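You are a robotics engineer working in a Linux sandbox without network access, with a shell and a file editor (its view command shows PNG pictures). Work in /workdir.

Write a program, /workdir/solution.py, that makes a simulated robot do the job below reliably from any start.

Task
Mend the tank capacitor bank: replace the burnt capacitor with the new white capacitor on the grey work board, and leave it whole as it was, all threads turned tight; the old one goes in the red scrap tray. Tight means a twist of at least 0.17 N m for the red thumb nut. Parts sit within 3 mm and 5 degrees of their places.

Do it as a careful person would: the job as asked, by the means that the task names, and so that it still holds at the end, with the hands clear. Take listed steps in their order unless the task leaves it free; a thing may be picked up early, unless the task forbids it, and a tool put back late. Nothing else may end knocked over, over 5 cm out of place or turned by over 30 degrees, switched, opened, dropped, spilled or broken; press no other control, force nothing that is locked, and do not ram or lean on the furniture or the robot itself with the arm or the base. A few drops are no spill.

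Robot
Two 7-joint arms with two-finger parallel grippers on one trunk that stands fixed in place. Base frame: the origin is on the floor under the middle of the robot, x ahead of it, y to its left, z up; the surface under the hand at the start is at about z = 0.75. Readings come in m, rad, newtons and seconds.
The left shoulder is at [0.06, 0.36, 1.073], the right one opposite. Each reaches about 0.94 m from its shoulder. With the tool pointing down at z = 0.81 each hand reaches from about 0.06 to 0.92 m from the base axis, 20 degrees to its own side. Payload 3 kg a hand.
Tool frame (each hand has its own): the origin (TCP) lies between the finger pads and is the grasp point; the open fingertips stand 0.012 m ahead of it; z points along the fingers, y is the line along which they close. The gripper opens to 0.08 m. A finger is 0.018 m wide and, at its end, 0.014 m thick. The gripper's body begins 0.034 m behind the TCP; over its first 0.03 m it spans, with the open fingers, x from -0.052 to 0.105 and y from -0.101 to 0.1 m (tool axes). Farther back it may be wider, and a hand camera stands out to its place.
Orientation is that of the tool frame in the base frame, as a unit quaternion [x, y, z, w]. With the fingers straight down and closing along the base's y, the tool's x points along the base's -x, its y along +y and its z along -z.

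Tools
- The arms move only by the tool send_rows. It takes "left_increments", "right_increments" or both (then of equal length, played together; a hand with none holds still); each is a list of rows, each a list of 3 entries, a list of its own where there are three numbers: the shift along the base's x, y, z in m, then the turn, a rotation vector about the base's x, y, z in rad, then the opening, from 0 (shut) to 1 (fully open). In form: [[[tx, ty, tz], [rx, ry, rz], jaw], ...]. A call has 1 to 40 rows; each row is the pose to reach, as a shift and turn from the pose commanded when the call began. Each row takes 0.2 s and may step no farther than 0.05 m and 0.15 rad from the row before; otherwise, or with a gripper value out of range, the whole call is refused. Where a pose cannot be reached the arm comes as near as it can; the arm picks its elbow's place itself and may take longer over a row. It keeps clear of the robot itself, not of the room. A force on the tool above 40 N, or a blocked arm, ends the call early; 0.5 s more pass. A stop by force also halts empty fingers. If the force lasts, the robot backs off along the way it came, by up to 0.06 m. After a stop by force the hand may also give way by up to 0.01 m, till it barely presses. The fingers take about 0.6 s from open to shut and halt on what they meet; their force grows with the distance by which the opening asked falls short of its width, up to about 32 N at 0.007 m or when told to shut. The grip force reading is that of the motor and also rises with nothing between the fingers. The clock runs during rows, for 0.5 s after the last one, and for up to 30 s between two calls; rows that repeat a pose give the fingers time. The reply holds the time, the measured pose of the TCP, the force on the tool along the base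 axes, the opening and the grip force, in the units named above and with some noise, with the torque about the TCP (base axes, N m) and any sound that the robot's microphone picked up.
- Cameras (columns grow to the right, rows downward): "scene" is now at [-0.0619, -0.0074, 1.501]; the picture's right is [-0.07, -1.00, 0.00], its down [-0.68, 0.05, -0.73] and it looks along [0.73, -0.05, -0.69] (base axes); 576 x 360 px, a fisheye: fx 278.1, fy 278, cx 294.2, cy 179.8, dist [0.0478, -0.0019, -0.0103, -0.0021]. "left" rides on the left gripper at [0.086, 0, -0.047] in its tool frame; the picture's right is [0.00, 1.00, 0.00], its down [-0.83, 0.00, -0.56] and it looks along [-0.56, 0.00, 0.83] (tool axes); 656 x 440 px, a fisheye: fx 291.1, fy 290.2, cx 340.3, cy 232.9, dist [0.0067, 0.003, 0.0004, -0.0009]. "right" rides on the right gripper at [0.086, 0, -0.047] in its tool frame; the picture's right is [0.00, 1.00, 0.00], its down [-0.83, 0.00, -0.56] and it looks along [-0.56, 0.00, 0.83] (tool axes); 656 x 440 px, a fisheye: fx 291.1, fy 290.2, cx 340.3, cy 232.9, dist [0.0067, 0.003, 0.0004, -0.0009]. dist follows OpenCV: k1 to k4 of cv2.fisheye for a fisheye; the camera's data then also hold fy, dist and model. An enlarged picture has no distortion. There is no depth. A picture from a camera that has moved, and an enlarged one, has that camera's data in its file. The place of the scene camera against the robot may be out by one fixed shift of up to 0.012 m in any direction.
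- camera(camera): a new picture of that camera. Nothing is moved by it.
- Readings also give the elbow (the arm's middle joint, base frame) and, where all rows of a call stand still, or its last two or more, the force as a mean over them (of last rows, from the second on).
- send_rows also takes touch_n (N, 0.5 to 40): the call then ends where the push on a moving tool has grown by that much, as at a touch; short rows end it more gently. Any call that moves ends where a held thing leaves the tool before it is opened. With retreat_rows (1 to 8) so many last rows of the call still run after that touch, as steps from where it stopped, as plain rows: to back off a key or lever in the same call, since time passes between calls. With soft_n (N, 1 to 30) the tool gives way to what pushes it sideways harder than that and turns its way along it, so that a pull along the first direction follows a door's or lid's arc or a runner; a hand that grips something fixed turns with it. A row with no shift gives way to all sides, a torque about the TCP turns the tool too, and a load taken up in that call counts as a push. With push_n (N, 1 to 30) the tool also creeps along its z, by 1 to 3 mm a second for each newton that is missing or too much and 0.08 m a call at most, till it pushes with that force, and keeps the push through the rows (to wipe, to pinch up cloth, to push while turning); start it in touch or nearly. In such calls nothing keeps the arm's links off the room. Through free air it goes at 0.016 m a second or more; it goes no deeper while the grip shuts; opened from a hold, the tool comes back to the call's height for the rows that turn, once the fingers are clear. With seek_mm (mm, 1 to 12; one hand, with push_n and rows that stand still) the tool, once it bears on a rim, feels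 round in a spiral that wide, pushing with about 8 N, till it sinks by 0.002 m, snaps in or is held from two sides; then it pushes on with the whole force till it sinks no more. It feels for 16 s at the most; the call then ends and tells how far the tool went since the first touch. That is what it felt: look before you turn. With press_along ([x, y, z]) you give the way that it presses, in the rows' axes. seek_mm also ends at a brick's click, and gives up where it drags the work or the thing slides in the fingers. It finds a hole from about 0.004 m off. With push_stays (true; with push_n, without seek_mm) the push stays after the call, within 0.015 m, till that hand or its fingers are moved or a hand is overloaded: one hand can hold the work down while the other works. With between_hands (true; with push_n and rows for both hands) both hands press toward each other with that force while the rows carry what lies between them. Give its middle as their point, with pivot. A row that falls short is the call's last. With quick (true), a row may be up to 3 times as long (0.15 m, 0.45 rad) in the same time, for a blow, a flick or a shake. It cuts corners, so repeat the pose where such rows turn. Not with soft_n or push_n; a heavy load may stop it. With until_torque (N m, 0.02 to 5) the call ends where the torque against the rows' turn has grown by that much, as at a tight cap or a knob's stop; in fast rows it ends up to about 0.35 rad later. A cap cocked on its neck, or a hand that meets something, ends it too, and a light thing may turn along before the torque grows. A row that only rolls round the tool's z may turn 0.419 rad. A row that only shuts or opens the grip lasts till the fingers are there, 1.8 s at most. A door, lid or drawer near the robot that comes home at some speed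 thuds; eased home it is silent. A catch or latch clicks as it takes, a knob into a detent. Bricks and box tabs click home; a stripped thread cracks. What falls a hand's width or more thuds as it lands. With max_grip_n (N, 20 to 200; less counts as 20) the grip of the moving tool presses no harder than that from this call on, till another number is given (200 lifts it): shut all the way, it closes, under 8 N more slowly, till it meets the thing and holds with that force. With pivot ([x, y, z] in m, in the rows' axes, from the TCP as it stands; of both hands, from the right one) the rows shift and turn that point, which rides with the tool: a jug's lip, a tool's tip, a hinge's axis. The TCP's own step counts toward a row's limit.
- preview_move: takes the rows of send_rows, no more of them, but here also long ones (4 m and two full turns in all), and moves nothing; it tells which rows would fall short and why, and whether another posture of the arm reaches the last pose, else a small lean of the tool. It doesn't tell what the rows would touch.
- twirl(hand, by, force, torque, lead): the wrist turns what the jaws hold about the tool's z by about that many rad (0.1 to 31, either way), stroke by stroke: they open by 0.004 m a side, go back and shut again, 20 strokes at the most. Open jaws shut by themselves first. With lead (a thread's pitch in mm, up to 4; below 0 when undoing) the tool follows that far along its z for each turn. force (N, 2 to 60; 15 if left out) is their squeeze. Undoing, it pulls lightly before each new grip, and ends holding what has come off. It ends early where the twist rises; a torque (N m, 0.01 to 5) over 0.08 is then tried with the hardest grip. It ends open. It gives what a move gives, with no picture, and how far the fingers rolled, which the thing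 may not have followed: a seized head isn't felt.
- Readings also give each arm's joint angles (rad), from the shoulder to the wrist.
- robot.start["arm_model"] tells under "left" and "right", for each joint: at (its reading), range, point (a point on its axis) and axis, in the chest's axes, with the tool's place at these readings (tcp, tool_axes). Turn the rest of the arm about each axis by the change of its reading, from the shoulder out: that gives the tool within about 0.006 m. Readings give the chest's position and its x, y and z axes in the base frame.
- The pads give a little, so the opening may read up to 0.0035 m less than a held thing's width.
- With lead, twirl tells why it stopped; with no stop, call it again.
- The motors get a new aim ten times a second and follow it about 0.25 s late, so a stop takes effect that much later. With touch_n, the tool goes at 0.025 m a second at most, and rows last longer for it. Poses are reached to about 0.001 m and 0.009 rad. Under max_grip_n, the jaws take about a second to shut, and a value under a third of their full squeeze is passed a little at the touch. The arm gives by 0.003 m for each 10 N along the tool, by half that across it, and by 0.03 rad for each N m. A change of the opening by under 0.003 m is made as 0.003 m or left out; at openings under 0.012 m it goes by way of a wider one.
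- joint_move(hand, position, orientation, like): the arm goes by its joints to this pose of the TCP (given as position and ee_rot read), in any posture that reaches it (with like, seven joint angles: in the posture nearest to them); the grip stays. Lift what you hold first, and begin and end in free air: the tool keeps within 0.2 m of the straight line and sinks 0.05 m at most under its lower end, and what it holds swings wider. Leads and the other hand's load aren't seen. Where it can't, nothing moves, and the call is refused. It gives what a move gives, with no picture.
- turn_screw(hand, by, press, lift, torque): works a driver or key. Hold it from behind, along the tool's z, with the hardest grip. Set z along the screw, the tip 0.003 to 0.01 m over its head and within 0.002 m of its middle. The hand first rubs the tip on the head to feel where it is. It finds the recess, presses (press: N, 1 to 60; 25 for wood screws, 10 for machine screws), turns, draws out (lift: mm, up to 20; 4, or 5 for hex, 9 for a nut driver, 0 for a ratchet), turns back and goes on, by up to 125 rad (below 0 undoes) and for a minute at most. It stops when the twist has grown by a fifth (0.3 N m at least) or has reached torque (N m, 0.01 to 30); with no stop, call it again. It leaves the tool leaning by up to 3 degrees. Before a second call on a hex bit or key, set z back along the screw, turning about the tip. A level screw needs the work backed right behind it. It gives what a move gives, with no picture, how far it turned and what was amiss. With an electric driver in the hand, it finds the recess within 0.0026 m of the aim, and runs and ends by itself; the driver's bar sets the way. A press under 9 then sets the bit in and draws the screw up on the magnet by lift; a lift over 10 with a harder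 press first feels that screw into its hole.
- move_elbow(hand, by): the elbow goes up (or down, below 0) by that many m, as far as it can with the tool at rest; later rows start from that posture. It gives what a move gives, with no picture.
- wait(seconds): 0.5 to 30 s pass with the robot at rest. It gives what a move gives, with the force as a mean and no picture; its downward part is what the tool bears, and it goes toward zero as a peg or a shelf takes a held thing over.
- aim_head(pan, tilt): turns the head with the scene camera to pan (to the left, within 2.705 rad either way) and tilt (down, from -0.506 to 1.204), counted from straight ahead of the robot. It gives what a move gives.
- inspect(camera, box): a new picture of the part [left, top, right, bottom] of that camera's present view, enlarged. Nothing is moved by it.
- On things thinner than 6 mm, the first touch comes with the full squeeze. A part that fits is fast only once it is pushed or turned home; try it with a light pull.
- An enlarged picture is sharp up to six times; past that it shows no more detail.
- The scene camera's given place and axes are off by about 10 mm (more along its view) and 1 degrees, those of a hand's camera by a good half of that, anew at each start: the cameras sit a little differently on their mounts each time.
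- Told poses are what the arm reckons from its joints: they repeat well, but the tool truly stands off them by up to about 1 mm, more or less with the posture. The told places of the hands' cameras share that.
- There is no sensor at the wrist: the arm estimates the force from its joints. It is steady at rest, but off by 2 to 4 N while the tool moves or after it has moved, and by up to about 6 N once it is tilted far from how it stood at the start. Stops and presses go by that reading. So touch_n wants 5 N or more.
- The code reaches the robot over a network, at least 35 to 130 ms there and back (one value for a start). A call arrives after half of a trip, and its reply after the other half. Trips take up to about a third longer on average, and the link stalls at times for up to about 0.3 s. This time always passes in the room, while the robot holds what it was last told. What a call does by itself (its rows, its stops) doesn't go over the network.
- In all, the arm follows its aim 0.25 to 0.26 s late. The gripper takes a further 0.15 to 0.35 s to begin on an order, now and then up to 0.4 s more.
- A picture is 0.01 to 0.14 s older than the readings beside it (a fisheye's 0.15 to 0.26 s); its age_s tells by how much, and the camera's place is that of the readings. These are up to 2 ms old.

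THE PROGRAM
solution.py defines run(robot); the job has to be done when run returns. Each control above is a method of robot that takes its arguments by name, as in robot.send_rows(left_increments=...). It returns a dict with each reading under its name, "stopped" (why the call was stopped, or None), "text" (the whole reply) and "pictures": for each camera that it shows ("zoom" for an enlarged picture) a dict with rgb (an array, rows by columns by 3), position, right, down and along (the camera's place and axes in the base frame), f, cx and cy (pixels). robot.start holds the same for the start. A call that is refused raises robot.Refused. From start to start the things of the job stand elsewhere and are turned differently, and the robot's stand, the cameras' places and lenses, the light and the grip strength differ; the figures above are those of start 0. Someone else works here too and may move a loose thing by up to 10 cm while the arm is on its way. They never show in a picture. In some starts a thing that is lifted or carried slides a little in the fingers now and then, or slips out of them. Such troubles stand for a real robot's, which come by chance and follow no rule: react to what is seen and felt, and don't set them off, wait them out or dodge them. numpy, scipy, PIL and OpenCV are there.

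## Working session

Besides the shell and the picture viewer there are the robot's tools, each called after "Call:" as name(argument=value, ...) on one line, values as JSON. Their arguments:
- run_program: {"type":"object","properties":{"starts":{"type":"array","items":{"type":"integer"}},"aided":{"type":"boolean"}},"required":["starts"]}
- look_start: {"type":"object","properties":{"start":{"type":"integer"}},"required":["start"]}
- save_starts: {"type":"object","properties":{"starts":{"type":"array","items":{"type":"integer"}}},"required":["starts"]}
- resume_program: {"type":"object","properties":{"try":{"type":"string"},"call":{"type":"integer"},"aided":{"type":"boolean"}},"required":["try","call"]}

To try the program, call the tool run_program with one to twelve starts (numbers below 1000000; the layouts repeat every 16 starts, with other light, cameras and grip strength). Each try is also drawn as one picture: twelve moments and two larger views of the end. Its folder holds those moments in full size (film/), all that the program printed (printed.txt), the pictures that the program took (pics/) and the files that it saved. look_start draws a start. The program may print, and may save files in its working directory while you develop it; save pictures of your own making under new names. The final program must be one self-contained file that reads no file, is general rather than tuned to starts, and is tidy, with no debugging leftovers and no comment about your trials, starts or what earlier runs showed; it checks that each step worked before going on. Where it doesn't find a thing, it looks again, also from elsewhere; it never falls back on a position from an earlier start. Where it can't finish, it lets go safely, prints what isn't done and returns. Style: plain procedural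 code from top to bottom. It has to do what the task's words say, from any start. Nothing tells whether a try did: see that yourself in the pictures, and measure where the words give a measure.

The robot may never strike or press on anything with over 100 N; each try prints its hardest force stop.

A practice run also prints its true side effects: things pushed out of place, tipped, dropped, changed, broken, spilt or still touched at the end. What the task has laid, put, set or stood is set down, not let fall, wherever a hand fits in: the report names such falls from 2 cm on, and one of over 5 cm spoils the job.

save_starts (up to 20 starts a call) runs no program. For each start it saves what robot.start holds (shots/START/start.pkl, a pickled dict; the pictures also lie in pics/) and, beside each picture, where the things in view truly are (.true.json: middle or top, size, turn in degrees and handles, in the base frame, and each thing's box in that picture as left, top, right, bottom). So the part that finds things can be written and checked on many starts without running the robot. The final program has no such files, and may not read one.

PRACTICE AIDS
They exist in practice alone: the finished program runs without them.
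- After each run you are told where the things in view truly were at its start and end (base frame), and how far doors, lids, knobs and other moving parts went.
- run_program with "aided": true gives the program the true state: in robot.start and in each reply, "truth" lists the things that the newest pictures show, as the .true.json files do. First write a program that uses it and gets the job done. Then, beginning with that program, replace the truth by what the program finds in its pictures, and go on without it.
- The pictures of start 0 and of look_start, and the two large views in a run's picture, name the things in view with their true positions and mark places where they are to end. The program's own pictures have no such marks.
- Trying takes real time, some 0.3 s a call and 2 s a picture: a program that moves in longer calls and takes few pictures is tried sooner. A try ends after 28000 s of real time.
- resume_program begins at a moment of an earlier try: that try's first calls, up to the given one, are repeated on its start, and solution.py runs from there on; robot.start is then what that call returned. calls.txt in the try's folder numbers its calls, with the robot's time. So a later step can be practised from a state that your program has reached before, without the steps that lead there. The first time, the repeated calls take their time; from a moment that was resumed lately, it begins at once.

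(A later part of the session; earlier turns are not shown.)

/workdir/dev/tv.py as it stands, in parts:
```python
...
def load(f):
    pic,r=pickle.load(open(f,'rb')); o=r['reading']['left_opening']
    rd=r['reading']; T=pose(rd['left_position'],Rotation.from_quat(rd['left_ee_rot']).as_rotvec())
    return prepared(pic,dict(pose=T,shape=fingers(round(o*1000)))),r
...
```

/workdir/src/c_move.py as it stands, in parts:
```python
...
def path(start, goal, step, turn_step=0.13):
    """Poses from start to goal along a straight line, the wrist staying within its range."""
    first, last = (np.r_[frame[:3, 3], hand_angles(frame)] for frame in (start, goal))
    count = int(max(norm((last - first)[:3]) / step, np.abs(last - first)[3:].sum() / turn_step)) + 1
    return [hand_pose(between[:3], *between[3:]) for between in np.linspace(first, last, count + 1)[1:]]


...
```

```bash
cd /workdir && cat dev/lib.py dev/e5.py dev/tv.py dev/tv_cal.py dev/mock0.py
```

```text
import numpy as np, cv2, pickle
from scipy.spatial.transform import Rotation as Rot
from PIL import Image
S={}
def init(robot):
    S['robot']=robot; S['last']=robot.start; S['n']=0
    for h in ('left','right'):
        S[h]=dict(p=np.array(robot.start[h+'_position']),R=Rot.from_quat(robot.start[h+'_ee_rot']),jaw=1.0)
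def down(yaw,tilt=0.0):
    # yaw: heading from camera to the TCP; tilt>0: fingers lean along heading
    return Rot.from_euler('z',yaw)*Rot.from_euler('y',-tilt)*Rot.from_quat([0,1,0,0])
def sync(h):
    r=S['last']; S[h]['p']=np.array(r[h+'_position']); S[h]['R']=Rot.from_quat(r[h+'_ee_rot'])
def go(h,p,R=None,jaw=None,step=0.04,astep=0.13,hold=0,**kw):
    st=S[h]; p=np.array(p,float)
    if R is None: R=st['R']
    if jaw is None: jaw=st['jaw']
    d=p-st['p']; rv=(R*st['R'].inv()).as_rotvec()
    n=int(max(1,np.ceil(np.linalg.norm(d)/step),np.ceil(np.linalg.norm(rv)/astep)))
    if n+hold>40:
        go(h,st['p']+d/2,Rot.from_rotvec(rv/2)*st['R'],jaw,step,astep,**kw); return go(h,p,R,jaw,step,astep,hold,**kw)
    rows=[[(d*(i+1)/n).tolist(),(rv*(i+1)/n).tolist(),float(jaw)] for i in range(n)]
    rows+=[rows[-1]]*hold
    r=S['robot'].send_rows(**{h+'_increments':rows},**kw)
    S['last']=r; st['p']=p; st['R']=R; st['jaw']=jaw
    print('go',h,np.round(p,4),'->',r[h+'_position'],r[h+'_wrist_force'],r['stopped'],'t',r['t'])
    return r
def snap(cam,name,box=None):
    rb=S['robot']
    r=rb.camera(camera=cam) if box is None else rb.inspect(camera=cam,box=[int(b) for b in box])
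    pic=r['pictures'][cam if box is None else 'zoom']
    pickle.dump((pic,{k:v for k,v in r.items() if k!='pictures'}),open(name+'.pkl','wb'))
    Image.fromarray(pic['rgb']).save(name+'.png')
    return pic
def project(pic,P):
    d=np.asarray(P,float)-pic['position']
    x,y,z=d@pic['right'],d@pic['down'],d@pic['along']
    if pic.get('model')=='fisheye':
        r=np.hypot(x,y); th=np.arctan2(r,z); k=pic['dist']
        t=th*(1+k[0]*th**2+k[1]*th**4+k[2]*th**6+k[3]*th**8)/np.maximum(r,1e-9)
        return np.stack([pic['cx']+pic['f']*x*t,pic['cy']+pic['fy']*y*t],-1)
    return np.stack([pic['cx']+pic['f']*x/z,pic['cy']+pic.get('fy',pic['f'])*y/z],-1)
def zoom_at(cam,pic,P,w,name):
    u,v=project(pic,P)
    return snap(cam,name,[u-w/2,v-w/3,u+w/2,v+w/3])
C=np.array([0.7636,0.0567,0.0]); A=np.array([1,1,0])/2**.5; N=np.array([1,-1,0])/2**.5
def B(u,v,z): return C+A*u+N*v+np.array([0,0,z])
def short(r,h='left'):
    keep=[l for l in r['text'].split('\n') if not l.startswith(('right','chest','head','left_elbow'))]
    print('   '+' | '.join(keep))
def truth(r,*names):
    for t in r.get('truth',[]) if isinstance(r.get('truth'),list) else r.get('truth',{}).get('things',[]):
        if any(n in t['name'] for n in names): print('      T',t['name'],t.get('centre'),t.get('yaw'),t.get('tilt'),t.get('foot_top_z'))
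def tw(**kw):
    r=S['robot'].twirl(hand='left',**kw); S['last']=r; sync('left'); print('twirl',kw); short(r); return r
def look(name,*names):
    r=S['robot'].camera(camera='left'); pic=r['pictures']['left']
    pickle.dump((pic,{k:v for k,v in r.items() if k!='pictures'}),open(name+'.pkl','wb'))
    Image.fromarray(pic['rgb']).save(name+'.png'); truth(r,*names); return pic
def rows(h,R,**kw):
    r=S['robot'].send_rows(**{h+'_increments':R},**kw); S['last']=r; return r
def brief(r,tag=''):
    print(tag,'t',r['t'],r['left_position'],'F',r.get('left_mean force',r['left_wrist_force']),'T',r['left_wrist_torque'],'o',r['left_opening'],r['left_finger_force'],'j',r['left_joint angles'],r['stopped'],[l for l in r['text'].split('\n') if 'sound' in l or 'heard' in l])
def roll(ang,jaw,pre=None,post=None,step=0.41,**kw):
    n=int(np.ceil(abs(ang)/step)); z=[0,0,0]
    Rw=[[z,z,pre]] if pre is not None else []
    Rw+=[[z,[0,0,ang*(i+1)/n],jaw] for i in range(n)]
    if post is not None: Rw+=[[z,[0,0,ang],post]]
    r=rows('left',Rw,**kw); S['left']['R']=Rot.from_rotvec([0,0,ang])*S['left']['R']; S['left']['jaw']=Rw[-1][2]
    brief(r,'roll %.2f'%ang); return r
import sys, json
def bf(c):
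    d=np.array(c)-C; return np.array([d@A,d@N,c[2]])
def zs(name,P,w):
    r=S['last']; p=np.array(r['left_position']); R=Rot.from_quat(r['left_ee_rot']).as_matrix()
    pic=dict(S['pic0']); pic['position']=p+R@[0.086,0,-0.047]; pic['right']=R@[0,1,0]; pic['down']=R@[-0.8269,0,-0.5624]; pic['along']=R@[-0.5624,0,0.8269]
    u,v=project(pic,P); u=np.clip(u,w/2,655-w/2); v=np.clip(v,w/2,439-w/2); b=np.array([u-w/2,v-w/2,u+w/2,v+w/2])
    try: snap('left',name,b)
    except S['robot'].Refused as e: print('refused',name,b,e)
def see(tag,*zooms):
    S['n']+=1; name='p%03d_%s'%(S['n'],tag)
    r=S['robot'].camera(camera='left'); pic=r['pictures']['left']; r['reading']={k:v for k,v in S['last'].items() if k not in ('pictures','truth','text','arm_model')}
    pickle.dump((pic,{k:v for k,v in r.items() if k!='pictures'}),open(name+'.pkl','wb'))
    S['truth']=r['truth']
    print('SEE',name,'; '.join('%s %s y%s t%s'%(t['name'].split()[0][:3]+t['name'].split()[-1][:3],np.round(bf(t['centre'])*1000,1).tolist(),t.get('yaw'),t.get('tilt')) for t in r['truth'] if 'centre' in t and t['name'].split()[-1] in ('nut','guard','sleeve','bar','capacitor','base','tray')),flush=True)
    for i,(P,w) in enumerate(zooms): zs(name+'_z%d'%i,P,w)
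def find(name,near):
    c=[np.array(t['centre']) for t in S['truth'] if t['name']==name and 'centre' in t]
    if not c: return np.array(near)
    return min(c,key=lambda p:np.linalg.norm((p-near)[:2]))
def mv(p,R=None,jaw=None,**kw):
    r=go('left',p,R,jaw,**kw)
    if r['stopped']: sync('left')
    brief(r,'   '); return r
def grip(j):
    r=rows('left',[[[0,0,0],[0,0,0],j]]); S['left']['jaw']=j; brief(r,'grip'); return r
def at(p,z): return np.array([p[0],p[1],z])
YAW=-np.pi/4
def turn_to(yaw):
    d=yaw-S['yaw']
    if abs(d)>1e-3: roll(d,S['left']['jaw'])
    S['yaw']=yaw
def tcp(): return np.array(S['last']['left_position'])
def stroke_start(P): return np.arctan2(P[1]-0.36,P[0]-0.06)-3.55
def unscrew(u,pull):
    P=B(u,0,0); y0=stroke_start(P)
    mv(at(P,0.89),jaw=0.5); see('nut_above',(at(P,0.85),110)); turn_to(y0); see('nut_above',(at(P,0.85),110))
    z=0.855; mv(at(P,z),step=0.02)
    for k in range(18):
        if k==0:
            grip(0.0)
            for i in range(4): roll(0.05,0.0,step=0.025)
            roll(5.2,0.0)
        else: roll(5.4,0.0,pre=0.0)
        z0=tcp()[2]
        if (pull and k>=5) or k>=16:
            r=mv(at(P,z0+0.004),hold=2); see('pull',(tcp()+[0,0,-0.006],130))
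            if tcp()[2]-z0>0.0025: break
        elif k>=5: see('stroke',(tcp()+[0,0,-0.006],130))
        z=min(z+0.00086,0.868); d=z-S['left']['p'][2]; Z=[0,0,0]
        Rw=[[[0,0,d],Z,0.0],[[0,0,d],Z,0.45]]+[[[0,0,d],[0,0,-5.4*(i+1)/13],0.45] for i in range(13)]
        r=rows('left',Rw); S['left']['p'][2]=z; S['left']['R']=Rot.from_rotvec([0,0,-5.4])*S['left']['R']; S['left']['jaw']=0.45; brief(r,'back %d'%k)
    S['yaw']=y0+5.4; print('STROKES',k+1)
    mv(at(P,0.89),step=0.01); turn_to(YAW); see('nut_held',(tcp()+[0,0,-0.006],130))
def put(P,z,jaw,tag,zooms=None):
    mv(at(P,S['left']['p'][2])); mv(at(P,z+0.012)); see(tag+'_prelay',(tcp()+[0,0,-0.008],150))
    mv(at(P,z-0.004),step=0.004,touch_n=6); grip(jaw); see(tag+'_laid',(tcp()+[0,0,-0.008],150)); mv(at(P,0.89)); see(tag+'_left')
def take(name,P,z,jaw,tag,up=0.89,w=150,ends=False):
    def Z(h): return [(tcp()+[0,0,-0.008],w)]+([(tcp()+A*s*0.07+[0,0,-h],150) for s in (-1,1)] if ends else [])
    mv(at(P,0.89),jaw=jaw); see(tag+'_over',(at(P,z-0.008),110)); Q=find(name,P)
    if np.linalg.norm((Q-P)[:2])>0.002: print('MOVED',name); P=Q; mv(at(P,0.89))
    mv(at(P,z+0.03)); see(tag+'_near',(at(P,z-0.008),130))
    mv(at(P,z),step=0.015); see(tag+'_around',*Z(0.015)); grip(0.0); see(tag+'_shut',*Z(0.015))
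    mv(at(P,min(up,z+0.05)),step=0.008); mv(at(P,up)); see(tag+'_held',*Z(0.015))
def fit(P,z,zabove,jaw,tag,ends=False):
    def Z(h): return [(tcp()+[0,0,-0.012],160)]+([(tcp()+A*s*0.075+[0,0,-h],150) for s in (-1,1)] if ends else [])
    mv(at(P,S['left']['p'][2])); mv(at(P,zabove),step=0.015,hold=1); see(tag+'_aim',*Z(0.02))
    r=mv(at(P,z-0.003),step=0.005,touch_n=8); see(tag+'_in',*Z(0.015)); print('FIT',tag,tcp()[2]-z)
    grip(jaw); mv(at(P,0.89)); see(tag+'_done',(at(P,z-0.01),150))
def screw(u,tq):
    P=B(u,0,0); y0=stroke_start(P)
    mv(at(P,0.89)); turn_to(y0+5.4); mv(at(P,0.875),step=0.01); see('nut_aim',(tcp()+[0,0,-0.012],160))
    mv(at(P,0.855),step=0.003,touch_n=6); see('nut_on',(tcp()+[0,0,-0.008],130)); z=tcp()[2]-0.0015
    for k in range(18):
        mv(at(P,z))
        r=roll(-5.4,0.0,pre=0.0,until_torque=tq); 
        if r['stopped']:
            sync('left'); print(r['text']); see('nut_stop',(tcp()+[0,0,-0.008],130))
            for i in range(6): roll(-0.04,0.0,step=0.02,post=0.0); see('nut_more')
            break
        if k<3: see('nut_run',(tcp()+[0,0,-0.008],130))
        z=max(z-0.00086,0.8545)
        roll(5.4,0.45,pre=0.45)
    grip(0.5); mv(at(P,0.89)); 
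    y=Rot.from_quat(S['last']['left_ee_rot']).apply([-1,0,0]); y=np.arctan2(y[1],y[0]); S['yaw']=y0-0.3+(y-y0+0.3)%(2*np.pi)
    turn_to(YAW); mv(at(P,0.89),down(YAW)); see('nut_done',(at(P,0.85),110))
def run(robot):
    init(robot); S['pic0']=robot.start['pictures']['left']; S['yaw']=YAW
    out=sys.stdout; sys.stdout=open('log.txt','w')
    x=round(robot.start['left_position'][0],4)
    pull=x not in (0.5566,0.4744); tq={0.4986:0.2,0.5699:0.4}.get(x,0.3)
    go('right',[0.42,-0.36,1.1],step=0.05)
    mv(B(-0.06,-0.03,1.0),down(YAW),step=0.05); see('over')
    cap=[np.array(t['centre']) for t in S['truth'] if t['name']=='white capacitor' and t['centre'][2]<0.79][0]; tray=find('red scrap tray',C)
    NP=[B(0.125,-0.078,0),B(0.175,-0.078,0)]; SP=[B(0.13,-0.125,0),B(0.18,-0.125,0)]; GP=B(0,-0.165,0); BP=B(0,-0.125,0)
    if x in (0.571,0.5117): BP=B(0.0,-0.078,0)
    bz=0.756 if x in (0.571,0.5117) else 0.75
    for i,u in enumerate((-0.084,0.084)):
        unscrew(u,pull); put(NP[i],0.770,0.5,'nut')
    take('yellow guard',B(0,0,0),0.855,0.9,'guard',w=220,ends=True); put(GP,0.768,0.9,'guard')
    for i,u in enumerate((-0.084,0.084)):
        take('blue spacer sleeve',B(u,0,0),0.835,0.42,'sleeve'); put(SP[i],0.766,0.42,'sleeve')
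    take('copper bus bar',B(0,0,0),0.8365,0.42,'bar',ends=True); put(BP,bz+0.0205,0.42,'bar')
    see('open',(B(0,0,0.81),260))
    burnt_and_new(cap,tray,x)
    take('copper bus bar',BP,bz+0.0205,0.42,'bar2',ends=True); fit(B(0,0,0),0.8365,0.881,0.42,'bar',ends=True)
    for i,u in enumerate((-0.084,0.084)):
        take('blue spacer sleeve',SP[i],0.766,0.42,'sleeve2'); fit(B(u,0,0),0.835,0.876,0.42,'sleeve')
    take('yellow guard',GP,0.768,0.9,'guard2',w=220,ends=True); fit(B(0,0,0),0.855,0.878,0.9,'guard',ends=True)
    for i,u in enumerate((-0.084,0.084)):
        take('red thumb nut',NP[i],0.770,0.5,'nut2'); screw(u,tq)
    mv(B(-0.06,-0.03,1.0),down(YAW)); see('end')
    sys.stdout.flush(); sys.stdout=out
def burnt_and_new(cap,tray,x):
    mv(B(-0.018,0,0.90),down(YAW-np.pi/2,-0.14))
    take('burnt capacitor',B(-0.018,0,0),0.816,0.5,'burnt',up=0.92)
    mv(at(tray,0.92),down(YAW,-0.14)); see('tray'); tray=find('red scrap tray',tray)
    put(tray,0.806,0.5,'burnt')
    mv(at(cap,0.89)); see('cap'); cap=find('white capacitor',cap)
    take('white capacitor',cap,0.802,0.55,'new',up=0.92)
    mv(B(-0.018,0,0.92),down(YAW-np.pi/2,-0.14))
    fit(B(-0.018,0,0),0.816,0.83,0.5,'new'); mv(B(-0.018,0,0.90),down(YAW))
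import pickle,glob,time,sys
exec(open('/workdir/src/a_model.py').read()+open('/workdir/src/b_see.py').read())
from PIL import Image
NOM=pose(); NOM[:3,:3]=np.array([[0,1,0],[-0.8269,0,-0.5624],[-0.5624,0,0.8269]]).T; NOM[:3,3]=[0.086,0,-0.047]
TRUE=pose((0.7636,0.0567,0.756),(0,0,np.pi/4))
def tool_of(pic):
    T=pose(); T[:3,:3]=np.array([pic['right'],pic['down'],pic['along']]).T; T[:3,3]=pic['position']; T=T@inv(NOM); T[:3,:3]=Rotation.from_matrix(T[:3,:3]).as_matrix(); return T
def load(f):
    pic,r=pickle.load(open(f,'rb')); o=r['reading']['left_opening']
    rd=r['reading']; T=pose(rd['left_position'],Rotation.from_quat(rd['left_ee_rot']).as_rotvec())
    return prepared(pic,dict(pose=T,shape=fingers(round(o*1000)))),r
def reset(T=TRUE):
    world.clear(); world.update(things=[],gain=np.ones(3)/255,mount=np.zeros(6),table=0.75)
    world['board']=add_thing('board',BOARD); world['base']=add_thing('base',BASE); world['board']['pose']=T
    for i,x in enumerate(CUPS): add_thing('cap%d'%i,BURNT if i==1 else CAPACITOR,(x,CAPACITOR_SEAT))
    add_thing('bar',BAR,(0,BAR_SEAT)); add_thing('guard',GUARD,(0,GUARD_SEAT))
    for i,x in enumerate(STUDS): add_thing('sleeve%d'%i,SLEEVE,(x,SLEEVE_SEAT)); add_thing('nut%d'%i,NUT,(x,NUT_SEAT))
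    set_bank(T)
def named(n): return [t for t in world['things'] if t['name']==n][0]
def balance(pic):
    pts=carry(world['base']['pose'],[(x,y,0) for x in np.linspace(-.25,.25,40) for y in (.06,.07,.08)])
    pts=pts[unhidden(pic,pts,others())]
    world['gain']=world['gain']*0.55/np.median(sample(pic,pic['image'],pts[None])[0],0)
def draw(pic,things,scale=2):
    im=cv2.resize(np.ascontiguousarray(pic['rgb']),None,fx=scale,fy=scale,interpolation=cv2.INTER_CUBIC)
    for t in things:
        for s in t['shape']['marks']:
            P,n=outline(s,t['pose'],pic['eye']); k=unhidden(pic,P+n*0.0007,others(*things)+things); P,n=P[k],n[k]
            if not len(P): continue
            off=edge_offsets(pic,P,n,s['colour'],0.0015)
            for (u,v),o in zip(project(pic,P),off):
                cv2.circle(im,(int(((u+.5)*scale-.5)*16),int(((v+.5)*scale-.5)*16)),14,(0,255,0) if abs(o)<0.0015 else (255,0,255),-1,cv2.LINE_AA,4)
    return im
KIND={'white capacitor':CAPACITOR,'burnt capacitor':BURNT,'blue spacer sleeve':SLEEVE,'red thumb nut':NUT,'copper bus bar':BAR,'yellow guard':GUARD,'red scrap tray':TRAY}
def from_truth(s,r,cal):
    reset(cal[s][1]); world['mount'],world['gain']=cal[s][0],cal[s][2]; world['things']=world['things'][:2]; off=(cal[s][1]-TRUE)[:3,3]
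    for i,t in enumerate(r['truth']):
        if t['name'] in KIND and 'centre' in t:
            th=add_thing(t['name']+str(i),KIND[t['name']]); th['pose']=pose(np.r_[t['centre'][:2],t['foot_top_z'][0]]+off,(0,0,np.radians(t['yaw']))); th['tilt']=t['tilt']; th['kind']=t['name']
exec(open('/workdir/dev/tv.py').read())
CH=float(sys.argv[1]) if len(sys.argv)>1 else 1
out={}; R={}
for s in (2,6,7,9,13):
    reset(nudged(TRUE,(0.004,-0.003,0),(0,0,0.02))); t0=time.time()
    p,r=load(f'runs/010_start{s}/c0.pkl'); balance(p); pics=[]
    for k in [0,1,3,4,6]:
        pics.append(load(f'runs/010_start{s}/c{k}.pkl')[0])
        group=[world['base'],named('guard'),named('nut0'),named('nut1')]
        T,share=fit(group,pics,(0.02,0.02,0,0,0,0.1),0.016,camera_play=CAMERA_PLAY); set_bank(T)
    m=world['mount']; print(s,(m[:3]*1e3).round(2),np.degrees(m[3:]).round(2),((T-TRUE)[:3,3]*1e3).round(2),round(np.degrees(yaw_of(T))-45,2),round(share,2))
    out[s]=(world['mount'],T,world['gain'])
    for name,g in (('base',[world['base']]),('guard',[named('guard')]),('nuts',[named('nut0'),named('nut1')]),('all',group)):
        for k in range(10):
            p=load(f'runs/010_start{s}/c{k}.pkl')[0]; g=[named(t['name']) for t in g]
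            F,share=fit(g,[p],(0.003,0.003,0,0,0,0.03)); D=inv(g[0]['pose'])@F; R.setdefault(name,[]).append([D[0,3]*1e3,D[1,3]*1e3,np.degrees(yaw_of(D)),share or 0])
for name,res in R.items():
    res=np.array(res); print('   ',name,res.mean(0).round(2),res.std(0).round(2),abs(res).max(0).round(2),res[:,3].min().round(2))
print(np.array(R['base']).reshape(5,10,4).mean(0).T.round(2))
pickle.dump(out,open('dev/cal.pkl','wb'))
import pickle,json,numpy as np,os,sys,runpy
from scipy.spatial.transform import Rotation as Rot
class Robot:
    class Refused(Exception): pass
    def __init__(s,n):
        s.start=pickle.load(open(f'/workdir/shots/{n}/start.pkl','rb')); s.tr=json.load(open(f'/workdir/shots/{n}/pics/000_left.true.json'))['things']; s.start['truth']=s.tr
        s.r={k:v for k,v in s.start.items() if k!='pictures'}; s.t=0; s.n=0
    def send_rows(s,**k):
        for h in ('left','right'):
            rows=k.get(h+'_increments')
            if not rows: continue
            assert len(rows)<=40; a=np.zeros(3); b=np.zeros(3)
            for d,r,j in rows:
                assert np.linalg.norm(np.array(d)-a)<=0.05001; assert (Rot.from_rotvec(r)*Rot.from_rotvec(b).inv()).magnitude()<=0.419; a=np.array(d); b=np.array(r)
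            s.r[h+'_position']=(np.array(s.r[h+'_position'])+a).tolist(); s.r[h+'_ee_rot']=(Rot.from_rotvec(b)*Rot.from_quat(s.r[h+'_ee_rot'])).as_quat().tolist(); s.t+=len(rows)*.2+.6
        s.r['t']=s.t; r=dict(s.r)
        if 'until_torque' in k: s.n+=1; r['stopped']='x' if s.n%9==0 else None
        return r
    def camera(s,camera): return dict(pictures={camera:s.start['pictures'][camera]},truth=s.tr,text='',stopped=None)
    def inspect(s,camera,box): return dict(pictures={'zoom':s.start['pictures'][camera]},truth=s.tr,text='',stopped=None)
os.makedirs('/tmp/mock',exist_ok=True); os.chdir('/tmp/mock'); R=Robot(int(sys.argv[1])); runpy.run_path('/workdir/solution.py')['run'](R); print('ok',R.t)
```

View /workdir/start0/pics/000_scene.png

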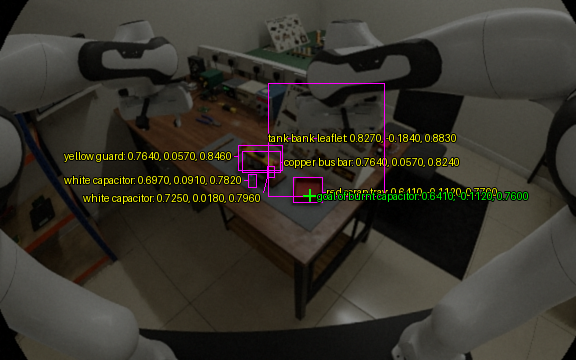

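```bash
cd /workdir && ls runs; ls runs/007_start6 | head -50; ls shots/0; cat dev/e6.py dev/e7.py dev/e8.py
```

```text
002_start3
003_start3
004_start2
004_start3
005_start0
005_start1
005_start12
005_start14
005_start4
005_start5
005_start7
005_start9
006_start13
006_start2
006_start3
006_start5
006_start6
006_start7
006_start8
006_start9
007_start13
007_start2
007_start3
007_start5
007_start6
007_start7
007_start8
007_start9
008_start0
008_start1
008_start2
008_start3
008_start4
008_start5
008_start6
008_start7
009_start0
009_start3
009_start5
009_start6
010_start13
010_start2
010_start6
010_start7
010_start9
calls.txt
film
film.png
log.txt
p001_over.pkl
p002_nut_above.pkl
p002_nut_above_z0.pkl
p002_nut_above_z0.png
p003_nut_above.pkl
p003_nut_above_z0.pkl
p003_nut_above_z0.png
p004_stroke.pkl
p004_stroke_z0.pkl
p004_stroke_z0.png
p005_stroke.pkl
p005_stroke_z0.pkl
p005_stroke_z0.png
p006_stroke.pkl
p006_stroke_z0.pkl
p006_stroke_z0.png
p007_stroke.pkl
p007_stroke_z0.pkl
p007_stroke_z0.png
p008_stroke.pkl
p008_stroke_z0.pkl
p008_stroke_z0.png
p009_stroke.pkl
p009_stroke_z0.pkl
p009_stroke_z0.png
p010_stroke.pkl
p010_stroke_z0.pkl
p010_stroke_z0.png
p011_stroke.pkl
p011_stroke_z0.pkl
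p011_stroke_z0.png
p012_stroke.pkl
p012_stroke_z0.pkl
p012_stroke_z0.png
p013_stroke.pkl
p013_stroke_z0.pkl
p013_stroke_z0.png
p014_stroke.pkl
p014_stroke_z0.pkl
p014_stroke_z0.png
p015_pull.pkl
p015_pull_z0.pkl
p015_pull_z0.png
p016_nut_held.pkl
p016_nut_held_z0.pkl
p016_nut_held_z0.png
pics
start.pkl
import sys
def nutstate(P,tag):
    r=S['robot'].camera(camera='left')
    n=[t for t in r['truth'] if t['name']=='red thumb nut']; n=min(n,key=lambda t:np.linalg.norm(np.array(t['centre'])[:2]-P[:2])) if n else {}
    b=[t for t in r['truth'] if t['name'].endswith('base')]; b=b[0] if b else {}
    print('STATE',tag,n.get('centre'),n.get('yaw'),'base',b.get('centre'),b.get('yaw'),flush=True)
def at(p,z): return np.array([p[0],p[1],z])
def tz(n=3):
    o=[]
    for i in range(n):
        r=S['robot'].wait(seconds=0.5); o.append(r['left_wrist_torque'][2])
    return o,r
def steps(d,n,P,tag,every=3):
    for i in range(n):
        r=rows('left',[[[0,0,0],[0,0,d],0.0]]); S['left']['R']=Rot.from_rotvec([0,0,d])*S['left']['R']
        o,w=tz(2); print('STEP',tag,i,'j7',w['left_joint angles'][6],'tz',r['left_wrist_torque'][2],o,'F',w['left_wrist_force'],r['stopped'],[l for l in (r['text']+w['text']).split('\n') if 'heard' in l],flush=True)
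        if i%every==every-1: nutstate(P,tag)
def run(robot):
    init(robot); out=sys.stdout; sys.stdout=open('log.txt','w')
    idx=IDX[round(robot.start['left_position'][0],4)]
    T=[0.2,0.25,0.3,0.35,0.4,0.5,0.7,1.0][idx%8]
    go('right',[0.42,-0.36,1.1],step=0.05)
    for k,u in enumerate((-0.084,0.084)):
        P=B(u,0,0); go('left',at(P,0.90),down(-np.pi/4),0.5,step=0.05); nutstate(P,'begin')
        go('left',at(P,0.855),step=0.02); rows('left',[[[0,0,0],[0,0,0],0.0]]); S['left']['jaw']=0.0
        o,w=tz(6); print('BASE',o); print(w['text'])
        if k==0:
            steps(0.04,12,P,'undo'); roll(0.9,0.0); nutstate(P,'undone')
            steps(-0.15,6,P,'run'); steps(-0.04,15,P,'tighten')
            roll(1.5,0.0); nutstate(P,'undone')
        else: roll(1.2,0.0); nutstate(P,'undone')
        r=robot.twirl(hand='left',by=4.0,torque=T,lead=1.0,force=20); S['last']=r; sync('left'); print('TWIRL',T,r['text']); nutstate(P,'twirled')
        rows('left',[[[0,0,0],[0,0,0],0.0]]); S['left']['jaw']=0.0
        if k==0: steps(-0.03,9,P,'more')
        else: steps(0.03,9,P,'undo2')
        rows('left',[[[0,0,0],[0,0,0],0.5]]); S['left']['jaw']=0.5
        go('left',at(P,0.90)); nutstate(P,'left')
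        y=S['left']['R'].apply([-1,0,0]); y=np.arctan2(y[1],y[0]); print('yaw',y)
    sys.stdout.flush(); sys.stdout=out
import sys
def nutstate(P,tag):
    r=S['robot'].camera(camera='left')
    n=[t for t in r['truth'] if t['name']=='red thumb nut']; n=min(n,key=lambda t:np.linalg.norm(np.array(t['centre'])[:2]-P[:2])) if n else {}
    b=[t for t in r['truth'] if t['name'].endswith('base')]; b=b[0] if b else {}
    g=[t for t in r['truth'] if t['name'].endswith('guard')]; g=g[0] if g else {}
    print('STATE',tag,n.get('centre'),n.get('yaw'),'base',b.get('centre'),b.get('yaw'),'guard',g.get('centre'),g.get('tilt'),flush=True)
def at(p,z): return np.array([p[0],p[1],z])
def heard(*rs): return [l for r in rs for l in r['text'].split('\n') if 'heard' in l]
def jaw(j):
    r=rows('left',[[[0,0,0],[0,0,0],j]]); S['left']['jaw']=j; return r
def steps(d,n,P,tag,look=1):
    for i in range(n):
        m=int(np.ceil(abs(d)/0.41))
        r=rows('left',[[[0,0,0],[0,0,d*(k+1)/m],0.0] for k in range(m)]); S['left']['R']=Rot.from_rotvec([0,0,d])*S['left']['R']; S['yaw']+=d
        w=S['robot'].wait(seconds=0.7)
        print('STEP',tag,i,'j7',w['left_joint angles'][6],'tz',r['left_wrist_torque'][2],[w['left_wrist_torque'][2]],'F',w['left_wrist_force'],r['stopped'],heard(r,w),flush=True)
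        if i%look==look-1: nutstate(P,tag)
    r=jaw(0.45); print('RELEASE',r['left_wrist_torque'],r['left_wrist_force'])
def turn_to(y):
    d=y-S['yaw']
    if abs(d)>1e-3: roll(d,S['left']['jaw'])
    S['yaw']=y
def onto(u,end):
    P=B(u,0,0)
    if np.linalg.norm((S['left']['p']-P)[:2])>0.01:
        go('left',at(S['left']['p'],0.89)); go('left',at(P,0.89))
    y0=np.arctan2(P[1]-0.36,P[0]-0.06)-3.55
    turn_to(y0+5.4*end); go('left',at(P,0.855),step=0.02); jaw(0.0); return P
def run(robot):
    init(robot); out=sys.stdout; sys.stdout=open('log.txt','w')
    go('right',[0.42,-0.36,1.1],step=0.05); S['yaw']=-np.pi/4
    go('left',B(-0.084,0,0.89),down(-np.pi/4),0.45,step=0.05)
    P=onto(-0.084,1); nutstate(P,'begin'); steps(-0.35,11,P,'near')
    P=onto(0.084,1); nutstate(P,'begin'); steps(-0.35,5,P,'far')
    P=onto(0.084,1); steps(-5.4,1,P,'farfull')
    P=onto(-0.084,1); steps(-5.4,1,P,'nearfull')
    for k in range(2): P=onto(-0.084,0); steps(5.4,1,P,'nearundo')
    P=onto(0.084,1); steps(-0.9,6,P,'farlever')
    for k in range(2): P=onto(-0.084,1); steps(-0.9,6,P,'nearlever')
    P=onto(-0.084,0.6)
    r=robot.twirl(hand='left',by=1.5,torque=0.25,lead=1.0,force=60); S['last']=r; sync('left'); print('TWIRL',r['text']); nutstate(P,'twirled')
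    go('left',at(P,0.89),jaw=0.5)
    sys.stdout.flush(); sys.stdout=out
import sys
def see(name):
    r=S['robot'].camera(camera='left'); pic=r['pictures']['left']; r['reading']={k:v for k,v in S['last'].items() if k not in ('pictures','truth','text','arm_model')}
    pickle.dump((pic,{k:v for k,v in r.items() if k!='pictures'}),open(name+'.pkl','wb')); return r
def at(p,z): return np.array([p[0],p[1],z])
def turn_to(y):
    d=y-S['yaw']
    if abs(d)>1e-3: roll(d,S['left']['jaw'])
    S['yaw']=y
def run(robot):
    init(robot); out=sys.stdout; sys.stdout=open('log.txt','w')
    go('right',[0.42,-0.36,1.1],step=0.05); S['yaw']=-np.pi/4
    go('left',B(-0.06,-0.03,1.0),down(-np.pi/4),0.5,step=0.05,hold=2); r=see('c0')
    cap=[np.array(t['centre']) for t in r['truth'] if t['name']=='white capacitor' and t['centre'][2]<0.79][0]
    for k,(u,v,z,y) in enumerate([(0.07,0,0.90,-45),(0,0,0.90,-45),(-0.084,0,0.90,-45),(-0.084,0,0.90,45),(0,0,0.90,45),(0,0,0.90,-135),(-0.03,0,0.90,-225),(-0.084,0,0.90,-135),(-0.084,0,0.90,-45)]):
        turn_to(np.radians(y)); go('left',B(u,v,z),hold=2); see('c%d'%(k+1))
        if k in (3,6): robot.wait(seconds=1.0); see('d%d'%(k+1))
    for d in ([0,0,-0.01],[0.3,0,0]):
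        r=robot.preview_move(left_increments=[[d,[0,0,0],0.5]]); print({k:v for k,v in r.items() if k not in('pictures','truth')})
    go('left',at(cap,0.92),down(-np.pi/4,-0.14),0.55); go('left',at(cap,0.802),step=0.02); rows('left',[[[0,0,0],[0,0,0],0.0]]); S['left']['jaw']=0.0
    go('left',at(cap,0.90)); go('left',B(-0.02,-0.075,0.90)); go('left',B(-0.02,-0.075,0.88),down(-np.pi/4,-0.1))
    r=rows('left',[[[0,0,0],[0,0,0],0.6]]); S['left']['jaw']=0.6; brief(r); brief(robot.wait(seconds=2))
    go('left',B(-0.06,-0.05,1.0),down(-np.pi/4),hold=2); r=see('e0')
    t=[t for t in r['truth'] if t['name']=='white capacitor' and t['centre'][2]<0.79]; print(t)
    if t:
        go('left',at(t[0]['centre'],0.90),hold=2); see('e1'); turn_to(-2.0); go('left',at(t[0]['centre'],0.89),hold=2); print([t for t in see('e2')['truth'] if t['name']=='white capacitor' and t['centre'][2]<0.79])
    sys.stdout.flush(); sys.stdout=out
```

```bash
cd /workdir && ls runs/007_start6/*.pkl | grep -v _z | sed 's/.*\///' | tr '\n' ' '; python3 -c "
import pickle,numpy as np,glob
from PIL import Image
fs=['runs/010_start2/c0.pkl','runs/010_start2/c2.pkl']+sorted(glob.glob('runs/007_start2/p*_open.pkl'))+sorted(glob.glob('runs/007_start2/p*_new_aim.pkl'))
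ims=[pickle.load(open(f,'rb'))[0]['rgb'] for f in fs]
Image.fromarray(np.vstack([np.hstack(ims[:2]),np.hstack(ims[2:4])])).save('m.png')
"
```

```text
p001_over.pkl p002_nut_above.pkl p003_nut_above.pkl p004_stroke.pkl p005_stroke.pkl p006_stroke.pkl p007_stroke.pkl p008_stroke.pkl p009_stroke.pkl p010_stroke.pkl p011_stroke.pkl p012_stroke.pkl p013_stroke.pkl p014_stroke.pkl p015_pull.pkl p016_nut_held.pkl p017_nut_prelay.pkl p018_nut_laid.pkl p019_nut_left.pkl p020_nut_above.pkl p021_nut_above.pkl p022_stroke.pkl p023_stroke.pkl p024_stroke.pkl p025_stroke.pkl p026_stroke.pkl p027_stroke.pkl p028_stroke.pkl p029_stroke.pkl p030_stroke.pkl p031_stroke.pkl p032_stroke.pkl p033_pull.pkl p034_nut_held.pkl p035_nut_prelay.pkl p036_nut_laid.pkl p037_nut_left.pkl p038_guard_over.pkl p039_guard_near.pkl p040_guard_around.pkl p041_guard_shut.pkl p042_guard_held.pkl p043_guard_prelay.pkl p044_guard_laid.pkl p045_guard_left.pkl p046_sleeve_over.pkl p047_sleeve_near.pkl p048_sleeve_around.pkl p049_sleeve_shut.pkl p050_sleeve_held.pkl p051_sleeve_prelay.pkl p052_sleeve_laid.pkl p053_sleeve_left.pkl p054_sleeve_over.pkl p055_sleeve_near.pkl p056_sleeve_around.pkl p057_sleeve_shut.pkl p058_sleeve_held.pkl p059_sleeve_prelay.pkl p060_sleeve_laid.pkl p061_sleeve_left.pkl p062_bar_over.pkl p063_bar_near.pkl p064_bar_around.pkl p065_bar_shut.pkl p066_bar_held.pkl p067_bar_prelay.pkl p068_bar_laid.pkl p069_bar_left.pkl p070_open.pkl p071_burnt_over.pkl p072_burnt_near.pkl p073_burnt_around.pkl p074_burnt_shut.pkl p075_burnt_held.pkl p076_tray.pkl p077_burnt_prelay.pkl p078_burnt_laid.pkl p079_burnt_left.pkl p080_cap.pkl p081_new_over.pkl p082_new_near.pkl p083_new_around.pkl p084_new_shut.pkl p085_new_held.pkl p086_new_aim.pkl p087_new_in.pkl p088_new_done.pkl p089_bar2_over.pkl p090_bar2_near.pkl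 p091_bar2_around.pkl p092_bar2_shut.pkl p093_bar2_held.pkl p094_bar_aim.pkl p095_bar_in.pkl p096_bar_done.pkl p097_sleeve2_over.pkl p098_sleeve2_near.pkl p099_sleeve2_around.pkl p100_sleeve2_shut.pkl p101_sleeve2_held.pkl p102_sleeve_aim.pkl p103_sleeve_in.pkl p104_sleeve_done.pkl p105_sleeve2_over.pkl p106_sleeve2_near.pkl p107_sleeve2_around.pkl p108_sleeve2_shut.pkl p109_sleeve2_held.pkl p110_sleeve_aim.pkl p111_sleeve_in.pkl p112_sleeve_done.pkl p113_guard2_over.pkl p114_guard2_near.pkl p115_guard2_around.pkl p116_guard2_shut.pkl p117_guard2_held.pkl p118_guard_aim.pkl p119_guard_in.pkl p120_guard_done.pkl p121_nut2_over.pkl p122_nut2_near.pkl p123_nut2_around.pkl p124_nut2_shut.pkl p125_nut2_held.pkl p126_nut_aim.pkl p127_nut_on.pkl p128_nut_run.pkl p129_nut_run.pkl p130_nut_run.pkl p131_nut_stop.pkl p132_nut_more.pkl p133_nut_more.pkl p134_nut_more.pkl p135_nut_more.pkl p136_nut_more.pkl p137_nut_more.pkl p138_nut_done.pkl p139_nut2_over.pkl p140_nut2_near.pkl p141_nut2_around.pkl p142_nut2_shut.pkl p143_nut2_held.pkl p144_nut_aim.pkl p145_nut_on.pkl p146_nut_run.pkl p147_nut_run.pkl p148_nut_run.pkl p149_nut_done.pkl p150_end.pkl 
```

View /workdir/m.png

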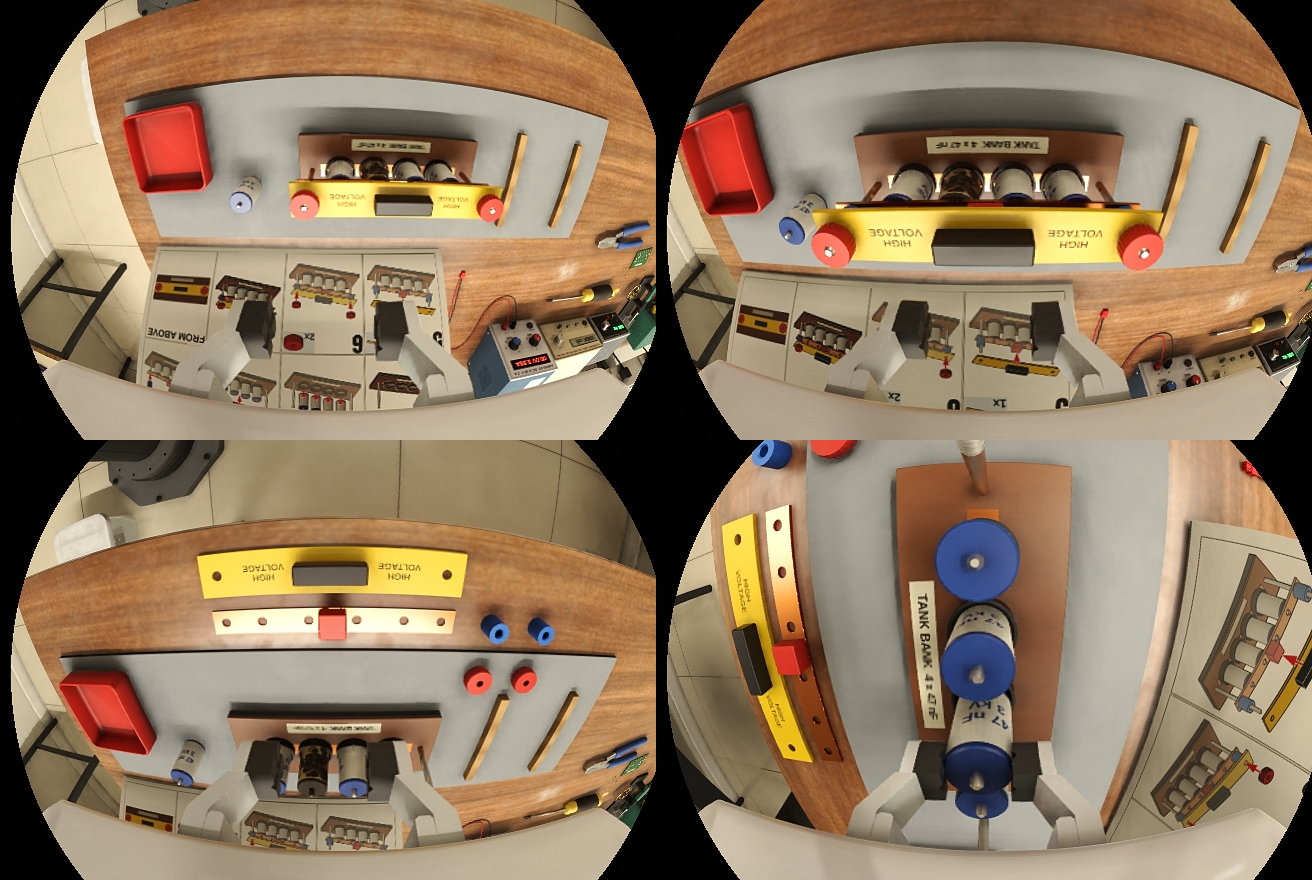

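```bash
cd /workdir && cat dev/t5.py; python3 - <<'E'
import pickle
p,r=pickle.load(open('runs/007_start2/p118_guard_aim.pkl','rb')) if __import__('os').path.exists('runs/007_start2/p118_guard_aim.pkl') else pickle.load(open(__import__('glob').glob('runs/007_start2/p*_guard_aim.pkl')[0],'rb'))
for t in r['truth']: print({k:v for k,v in t.items() if k not in('box',)})
print(r['reading'])
E
grep -n "TWIRL" -A22 runs/009_start0/log.txt | head -50
```

```text
import pickle,glob,numpy as np
H={'nut':'red thumb nut','sleeve':'blue spacer sleeve','bar':'copper bus bar','guard':'yellow guard','new':'white capacitor','burnt':'burnt capacitor'}
from scipy.spatial.transform import Rotation as Rot
for s in (2,3,5,6,7,8,9,13):
    ref={}; line=[]
    for f in sorted(glob.glob(f'runs/007_start{s}/p*.pkl')):
        tag=f.split('/')[-1][5:-4]
        if '_z' in tag or not tag.endswith(('shut','aim','prelay','held')): continue
        p,r=pickle.load(open(f,'rb')); k=tag.split('_')[0].rstrip('2'); P=np.array(r['reading']['left_position'])
        c=[t for t in r['truth'] if t['name']==H[k] and 'centre' in t and np.linalg.norm(np.array(t['centre'])-P)<0.03]
        if not c: continue
        t=min(c,key=lambda t:np.linalg.norm(np.array(t['centre'])-P)); R=Rot.from_quat(r['reading']['left_ee_rot'])
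        d=R.inv().apply(np.array(t['centre'])-P)*1e3
        if tag.endswith('shut') or (k=='nut' and tag=='nut_held'): ref[k]=d
        elif k in ref:
            e=d-ref[k]
            if abs(e).max()>1.6 or t['tilt']>1: line.append('%s %s t%d'%(f.split('/')[-1][:-4],e.round(1),t['tilt']))
    print(s,line)
{'name': 'white capacitor', 'centre': [0.803, 0.095, 0.796], 'size': [0.026, 0.026, 0.053], 'yaw': -136.0, 'tilt': 0, 'foot_top_z': [0.77, 0.823]}
{'name': 'white capacitor', 'centre': [0.777, 0.069, 0.796], 'size': [0.026, 0.026, 0.053], 'yaw': -135.0, 'tilt': 0, 'foot_top_z': [0.77, 0.823]}
{'name': 'white capacitor', 'centre': [0.751, 0.043, 0.796], 'size': [0.026, 0.026, 0.053], 'yaw': 31.0, 'tilt': 0, 'foot_top_z': [0.77, 0.823]}
{'name': 'white capacitor', 'centre': [0.726, 0.018, 0.796], 'size': [0.026, 0.026, 0.053], 'yaw': -135.0, 'tilt': 0, 'foot_top_z': [0.77, 0.823]}
{'name': 'copper bus bar', 'centre': [0.676, 0.146, 0.758], 'size': [0.19, 0.02, 0.017], 'yaw': -136.0, 'tilt': 0, 'foot_top_z': [0.75, 0.767]}
{'name': 'blue spacer sleeve', 'centre': [0.823, 0.115, 0.779], 'size': [0.018, 0.018, 0.018], 'yaw': -135.0, 'tilt': 0, 'foot_top_z': [0.77, 0.788]}
{'name': 'blue spacer sleeve', 'centre': [0.705, -0.004, 0.779], 'size': [0.018, 0.018, 0.018], 'yaw': -130.0, 'tilt': 0, 'foot_top_z': [0.77, 0.788]}
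{'name': 'yellow guard', 'centre': [0.763, 0.056, 0.866], 'size': [0.196, 0.034, 0.019], 'yaw': -135.0, 'tilt': 0, 'foot_top_z': [0.857, 0.876]}
{'name': 'red thumb nut', 'centre': [0.834, 0.235, 0.762], 'size': [0.025, 0.025, 0.013], 'yaw': -46.0, 'tilt': 0, 'foot_top_z': [0.756, 0.769]}
{'name': 'red thumb nut', 'centre': [0.798, 0.199, 0.762], 'size': [0.025, 0.025, 0.013], 'yaw': -32.0, 'tilt': 0, 'foot_top_z': [0.756, 0.769]}
{'name': 'burnt capacitor', 'centre': [0.557, -0.099, 0.786], 'size': [0.026, 0.026, 0.053], 'yaw': -45.0, 'tilt': 0, 'foot_top_z': [0.76, 0.813]}
{'name': 'red scrap tray', 'top': [0.559, -0.099, 0.76], 'size': [0.094, 0.094], 'yaw': -135.0}
{'name': 'capacitor bank base', 'centre': [0.764, 0.056, 0.806], 'size': [0.196, 0.08, 0.099], 'yaw': -135.0, 'tilt': 0, 'foot_top_z': [0.756, 0.855]}
{'name': 'grey work board', 'centre': [0.764, 0.057, 0.758], 'size': [0.64, 0.2, 0.016], 'yaw': -135.0, 'tilt': 0, 'foot_top_z': [0.75, 0.766]}
{'name': 'tank bank leaflet', 'centre': [0.827, -0.183, 0.883], 'size': [0.42, 0.193, 0.265], 'yaw': -135.0, 'tilt': 0, 'foot_top_z': [0.75, 1.015]}
{'name': 'supply lead plug', 'centre': [0.98, 0.032, 0.753], 'size': [0.008, 0.006, 0.011], 'yaw': -135.0, 'tilt': 90, 'foot_top_z': [0.75, 0.757]}
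{'stopped': None, 't': 544.0, 'left_position': [0.7637, 0.0563, 0.8778], 'left_ee_rot': [0.382, 0.924, 0.0, 0.001], 'left_wrist_force': [-0.9, 2.2, -1.0], 'left_wrist_torque': [-0.12, -0.02, -0.11], 'left_opening': 0.0491, 'left_finger_force': 40.4, 'left_joint angles': [0.304, 0.932, 0.164, 1.148, -0.15, 1.072, -0.311], 'left_elbow': [0.3441, 0.2569, 1.196], 'right_position': [0.4202, -0.3601, 1.1004], 'right_ee_rot': [0.0, 1.0, 0.0, 0.0], 'right_wrist_force': [1.6, 0.9, -1.4], 'right_wrist_torque': [0.05, -0.06, 0.02], 'right_opening': 0.0799, 'right_finger_force': 0.0, 'right_joint angles': [0.028, -0.613, -0.024, 2.578, -0.016, 1.176, 0.014], 'right_elbow': [-0.0537, -0.3649, 1.3791], "left joints allow a turn about the tool's z of": [3.491, -2.618], 'chest position': [0.0, 0.0002, 1.073], 'chest axes': [[1.0, 0.0, 0.0], [0.0, 1.0, 0.0], [0.0, 0.0, 1.0]], 'head pan, tilt': [-0.094, 0.819]}
117:TWIRL t: 183.0
118-left_position: [0.7037, -0.0031, 0.8548]
119-left_ee_rot: [0.469, 0.883, 0.0, 0.003]
120-left_wrist_force: [-0.7, 0.5, -1.8]
121-left_mean force: [-0.63, 0.69, -1.8]
122-left_wrist_torque: [0.08, 0.07, 0.12]
123-left_opening: 0.0376
124-left_finger_force: 0.2
125-left_joint angles: [0.443, 0.848, 0.094, 1.356, -0.089, 0.935, -0.419]
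126-left_elbow: [0.32, 0.2279, 1.2198]
127-right_position: [0.4199, -0.3602, 1.0999]
128-right_ee_rot: [-0.001, 1.0, 0.001, 0.0]
129-right_wrist_force: [0.8, -0.7, 0.5]
130-right_mean force: [0.72, -0.71, 0.43]
131-right_wrist_torque: [0.17, -0.07, -0.27]
132-right_opening: 0.0802
133-right_finger_force: 0.0
134-right_joint angles: [0.145, -0.618, -0.129, 2.58, -0.08, 1.178, 0.07]
135-right_elbow: [-0.054, -0.3869, 1.378]
136-chest position: [-0.0, -0.0001, 1.073]
137-chest axes: [[1.0, 0.0, 0.0], [0.0, 1.0, 0.0], [0.0, 0.0, 1.0]]
138-head pan, tilt: [-0.073, 0.756]
139-fingers rolled: 0.14
```

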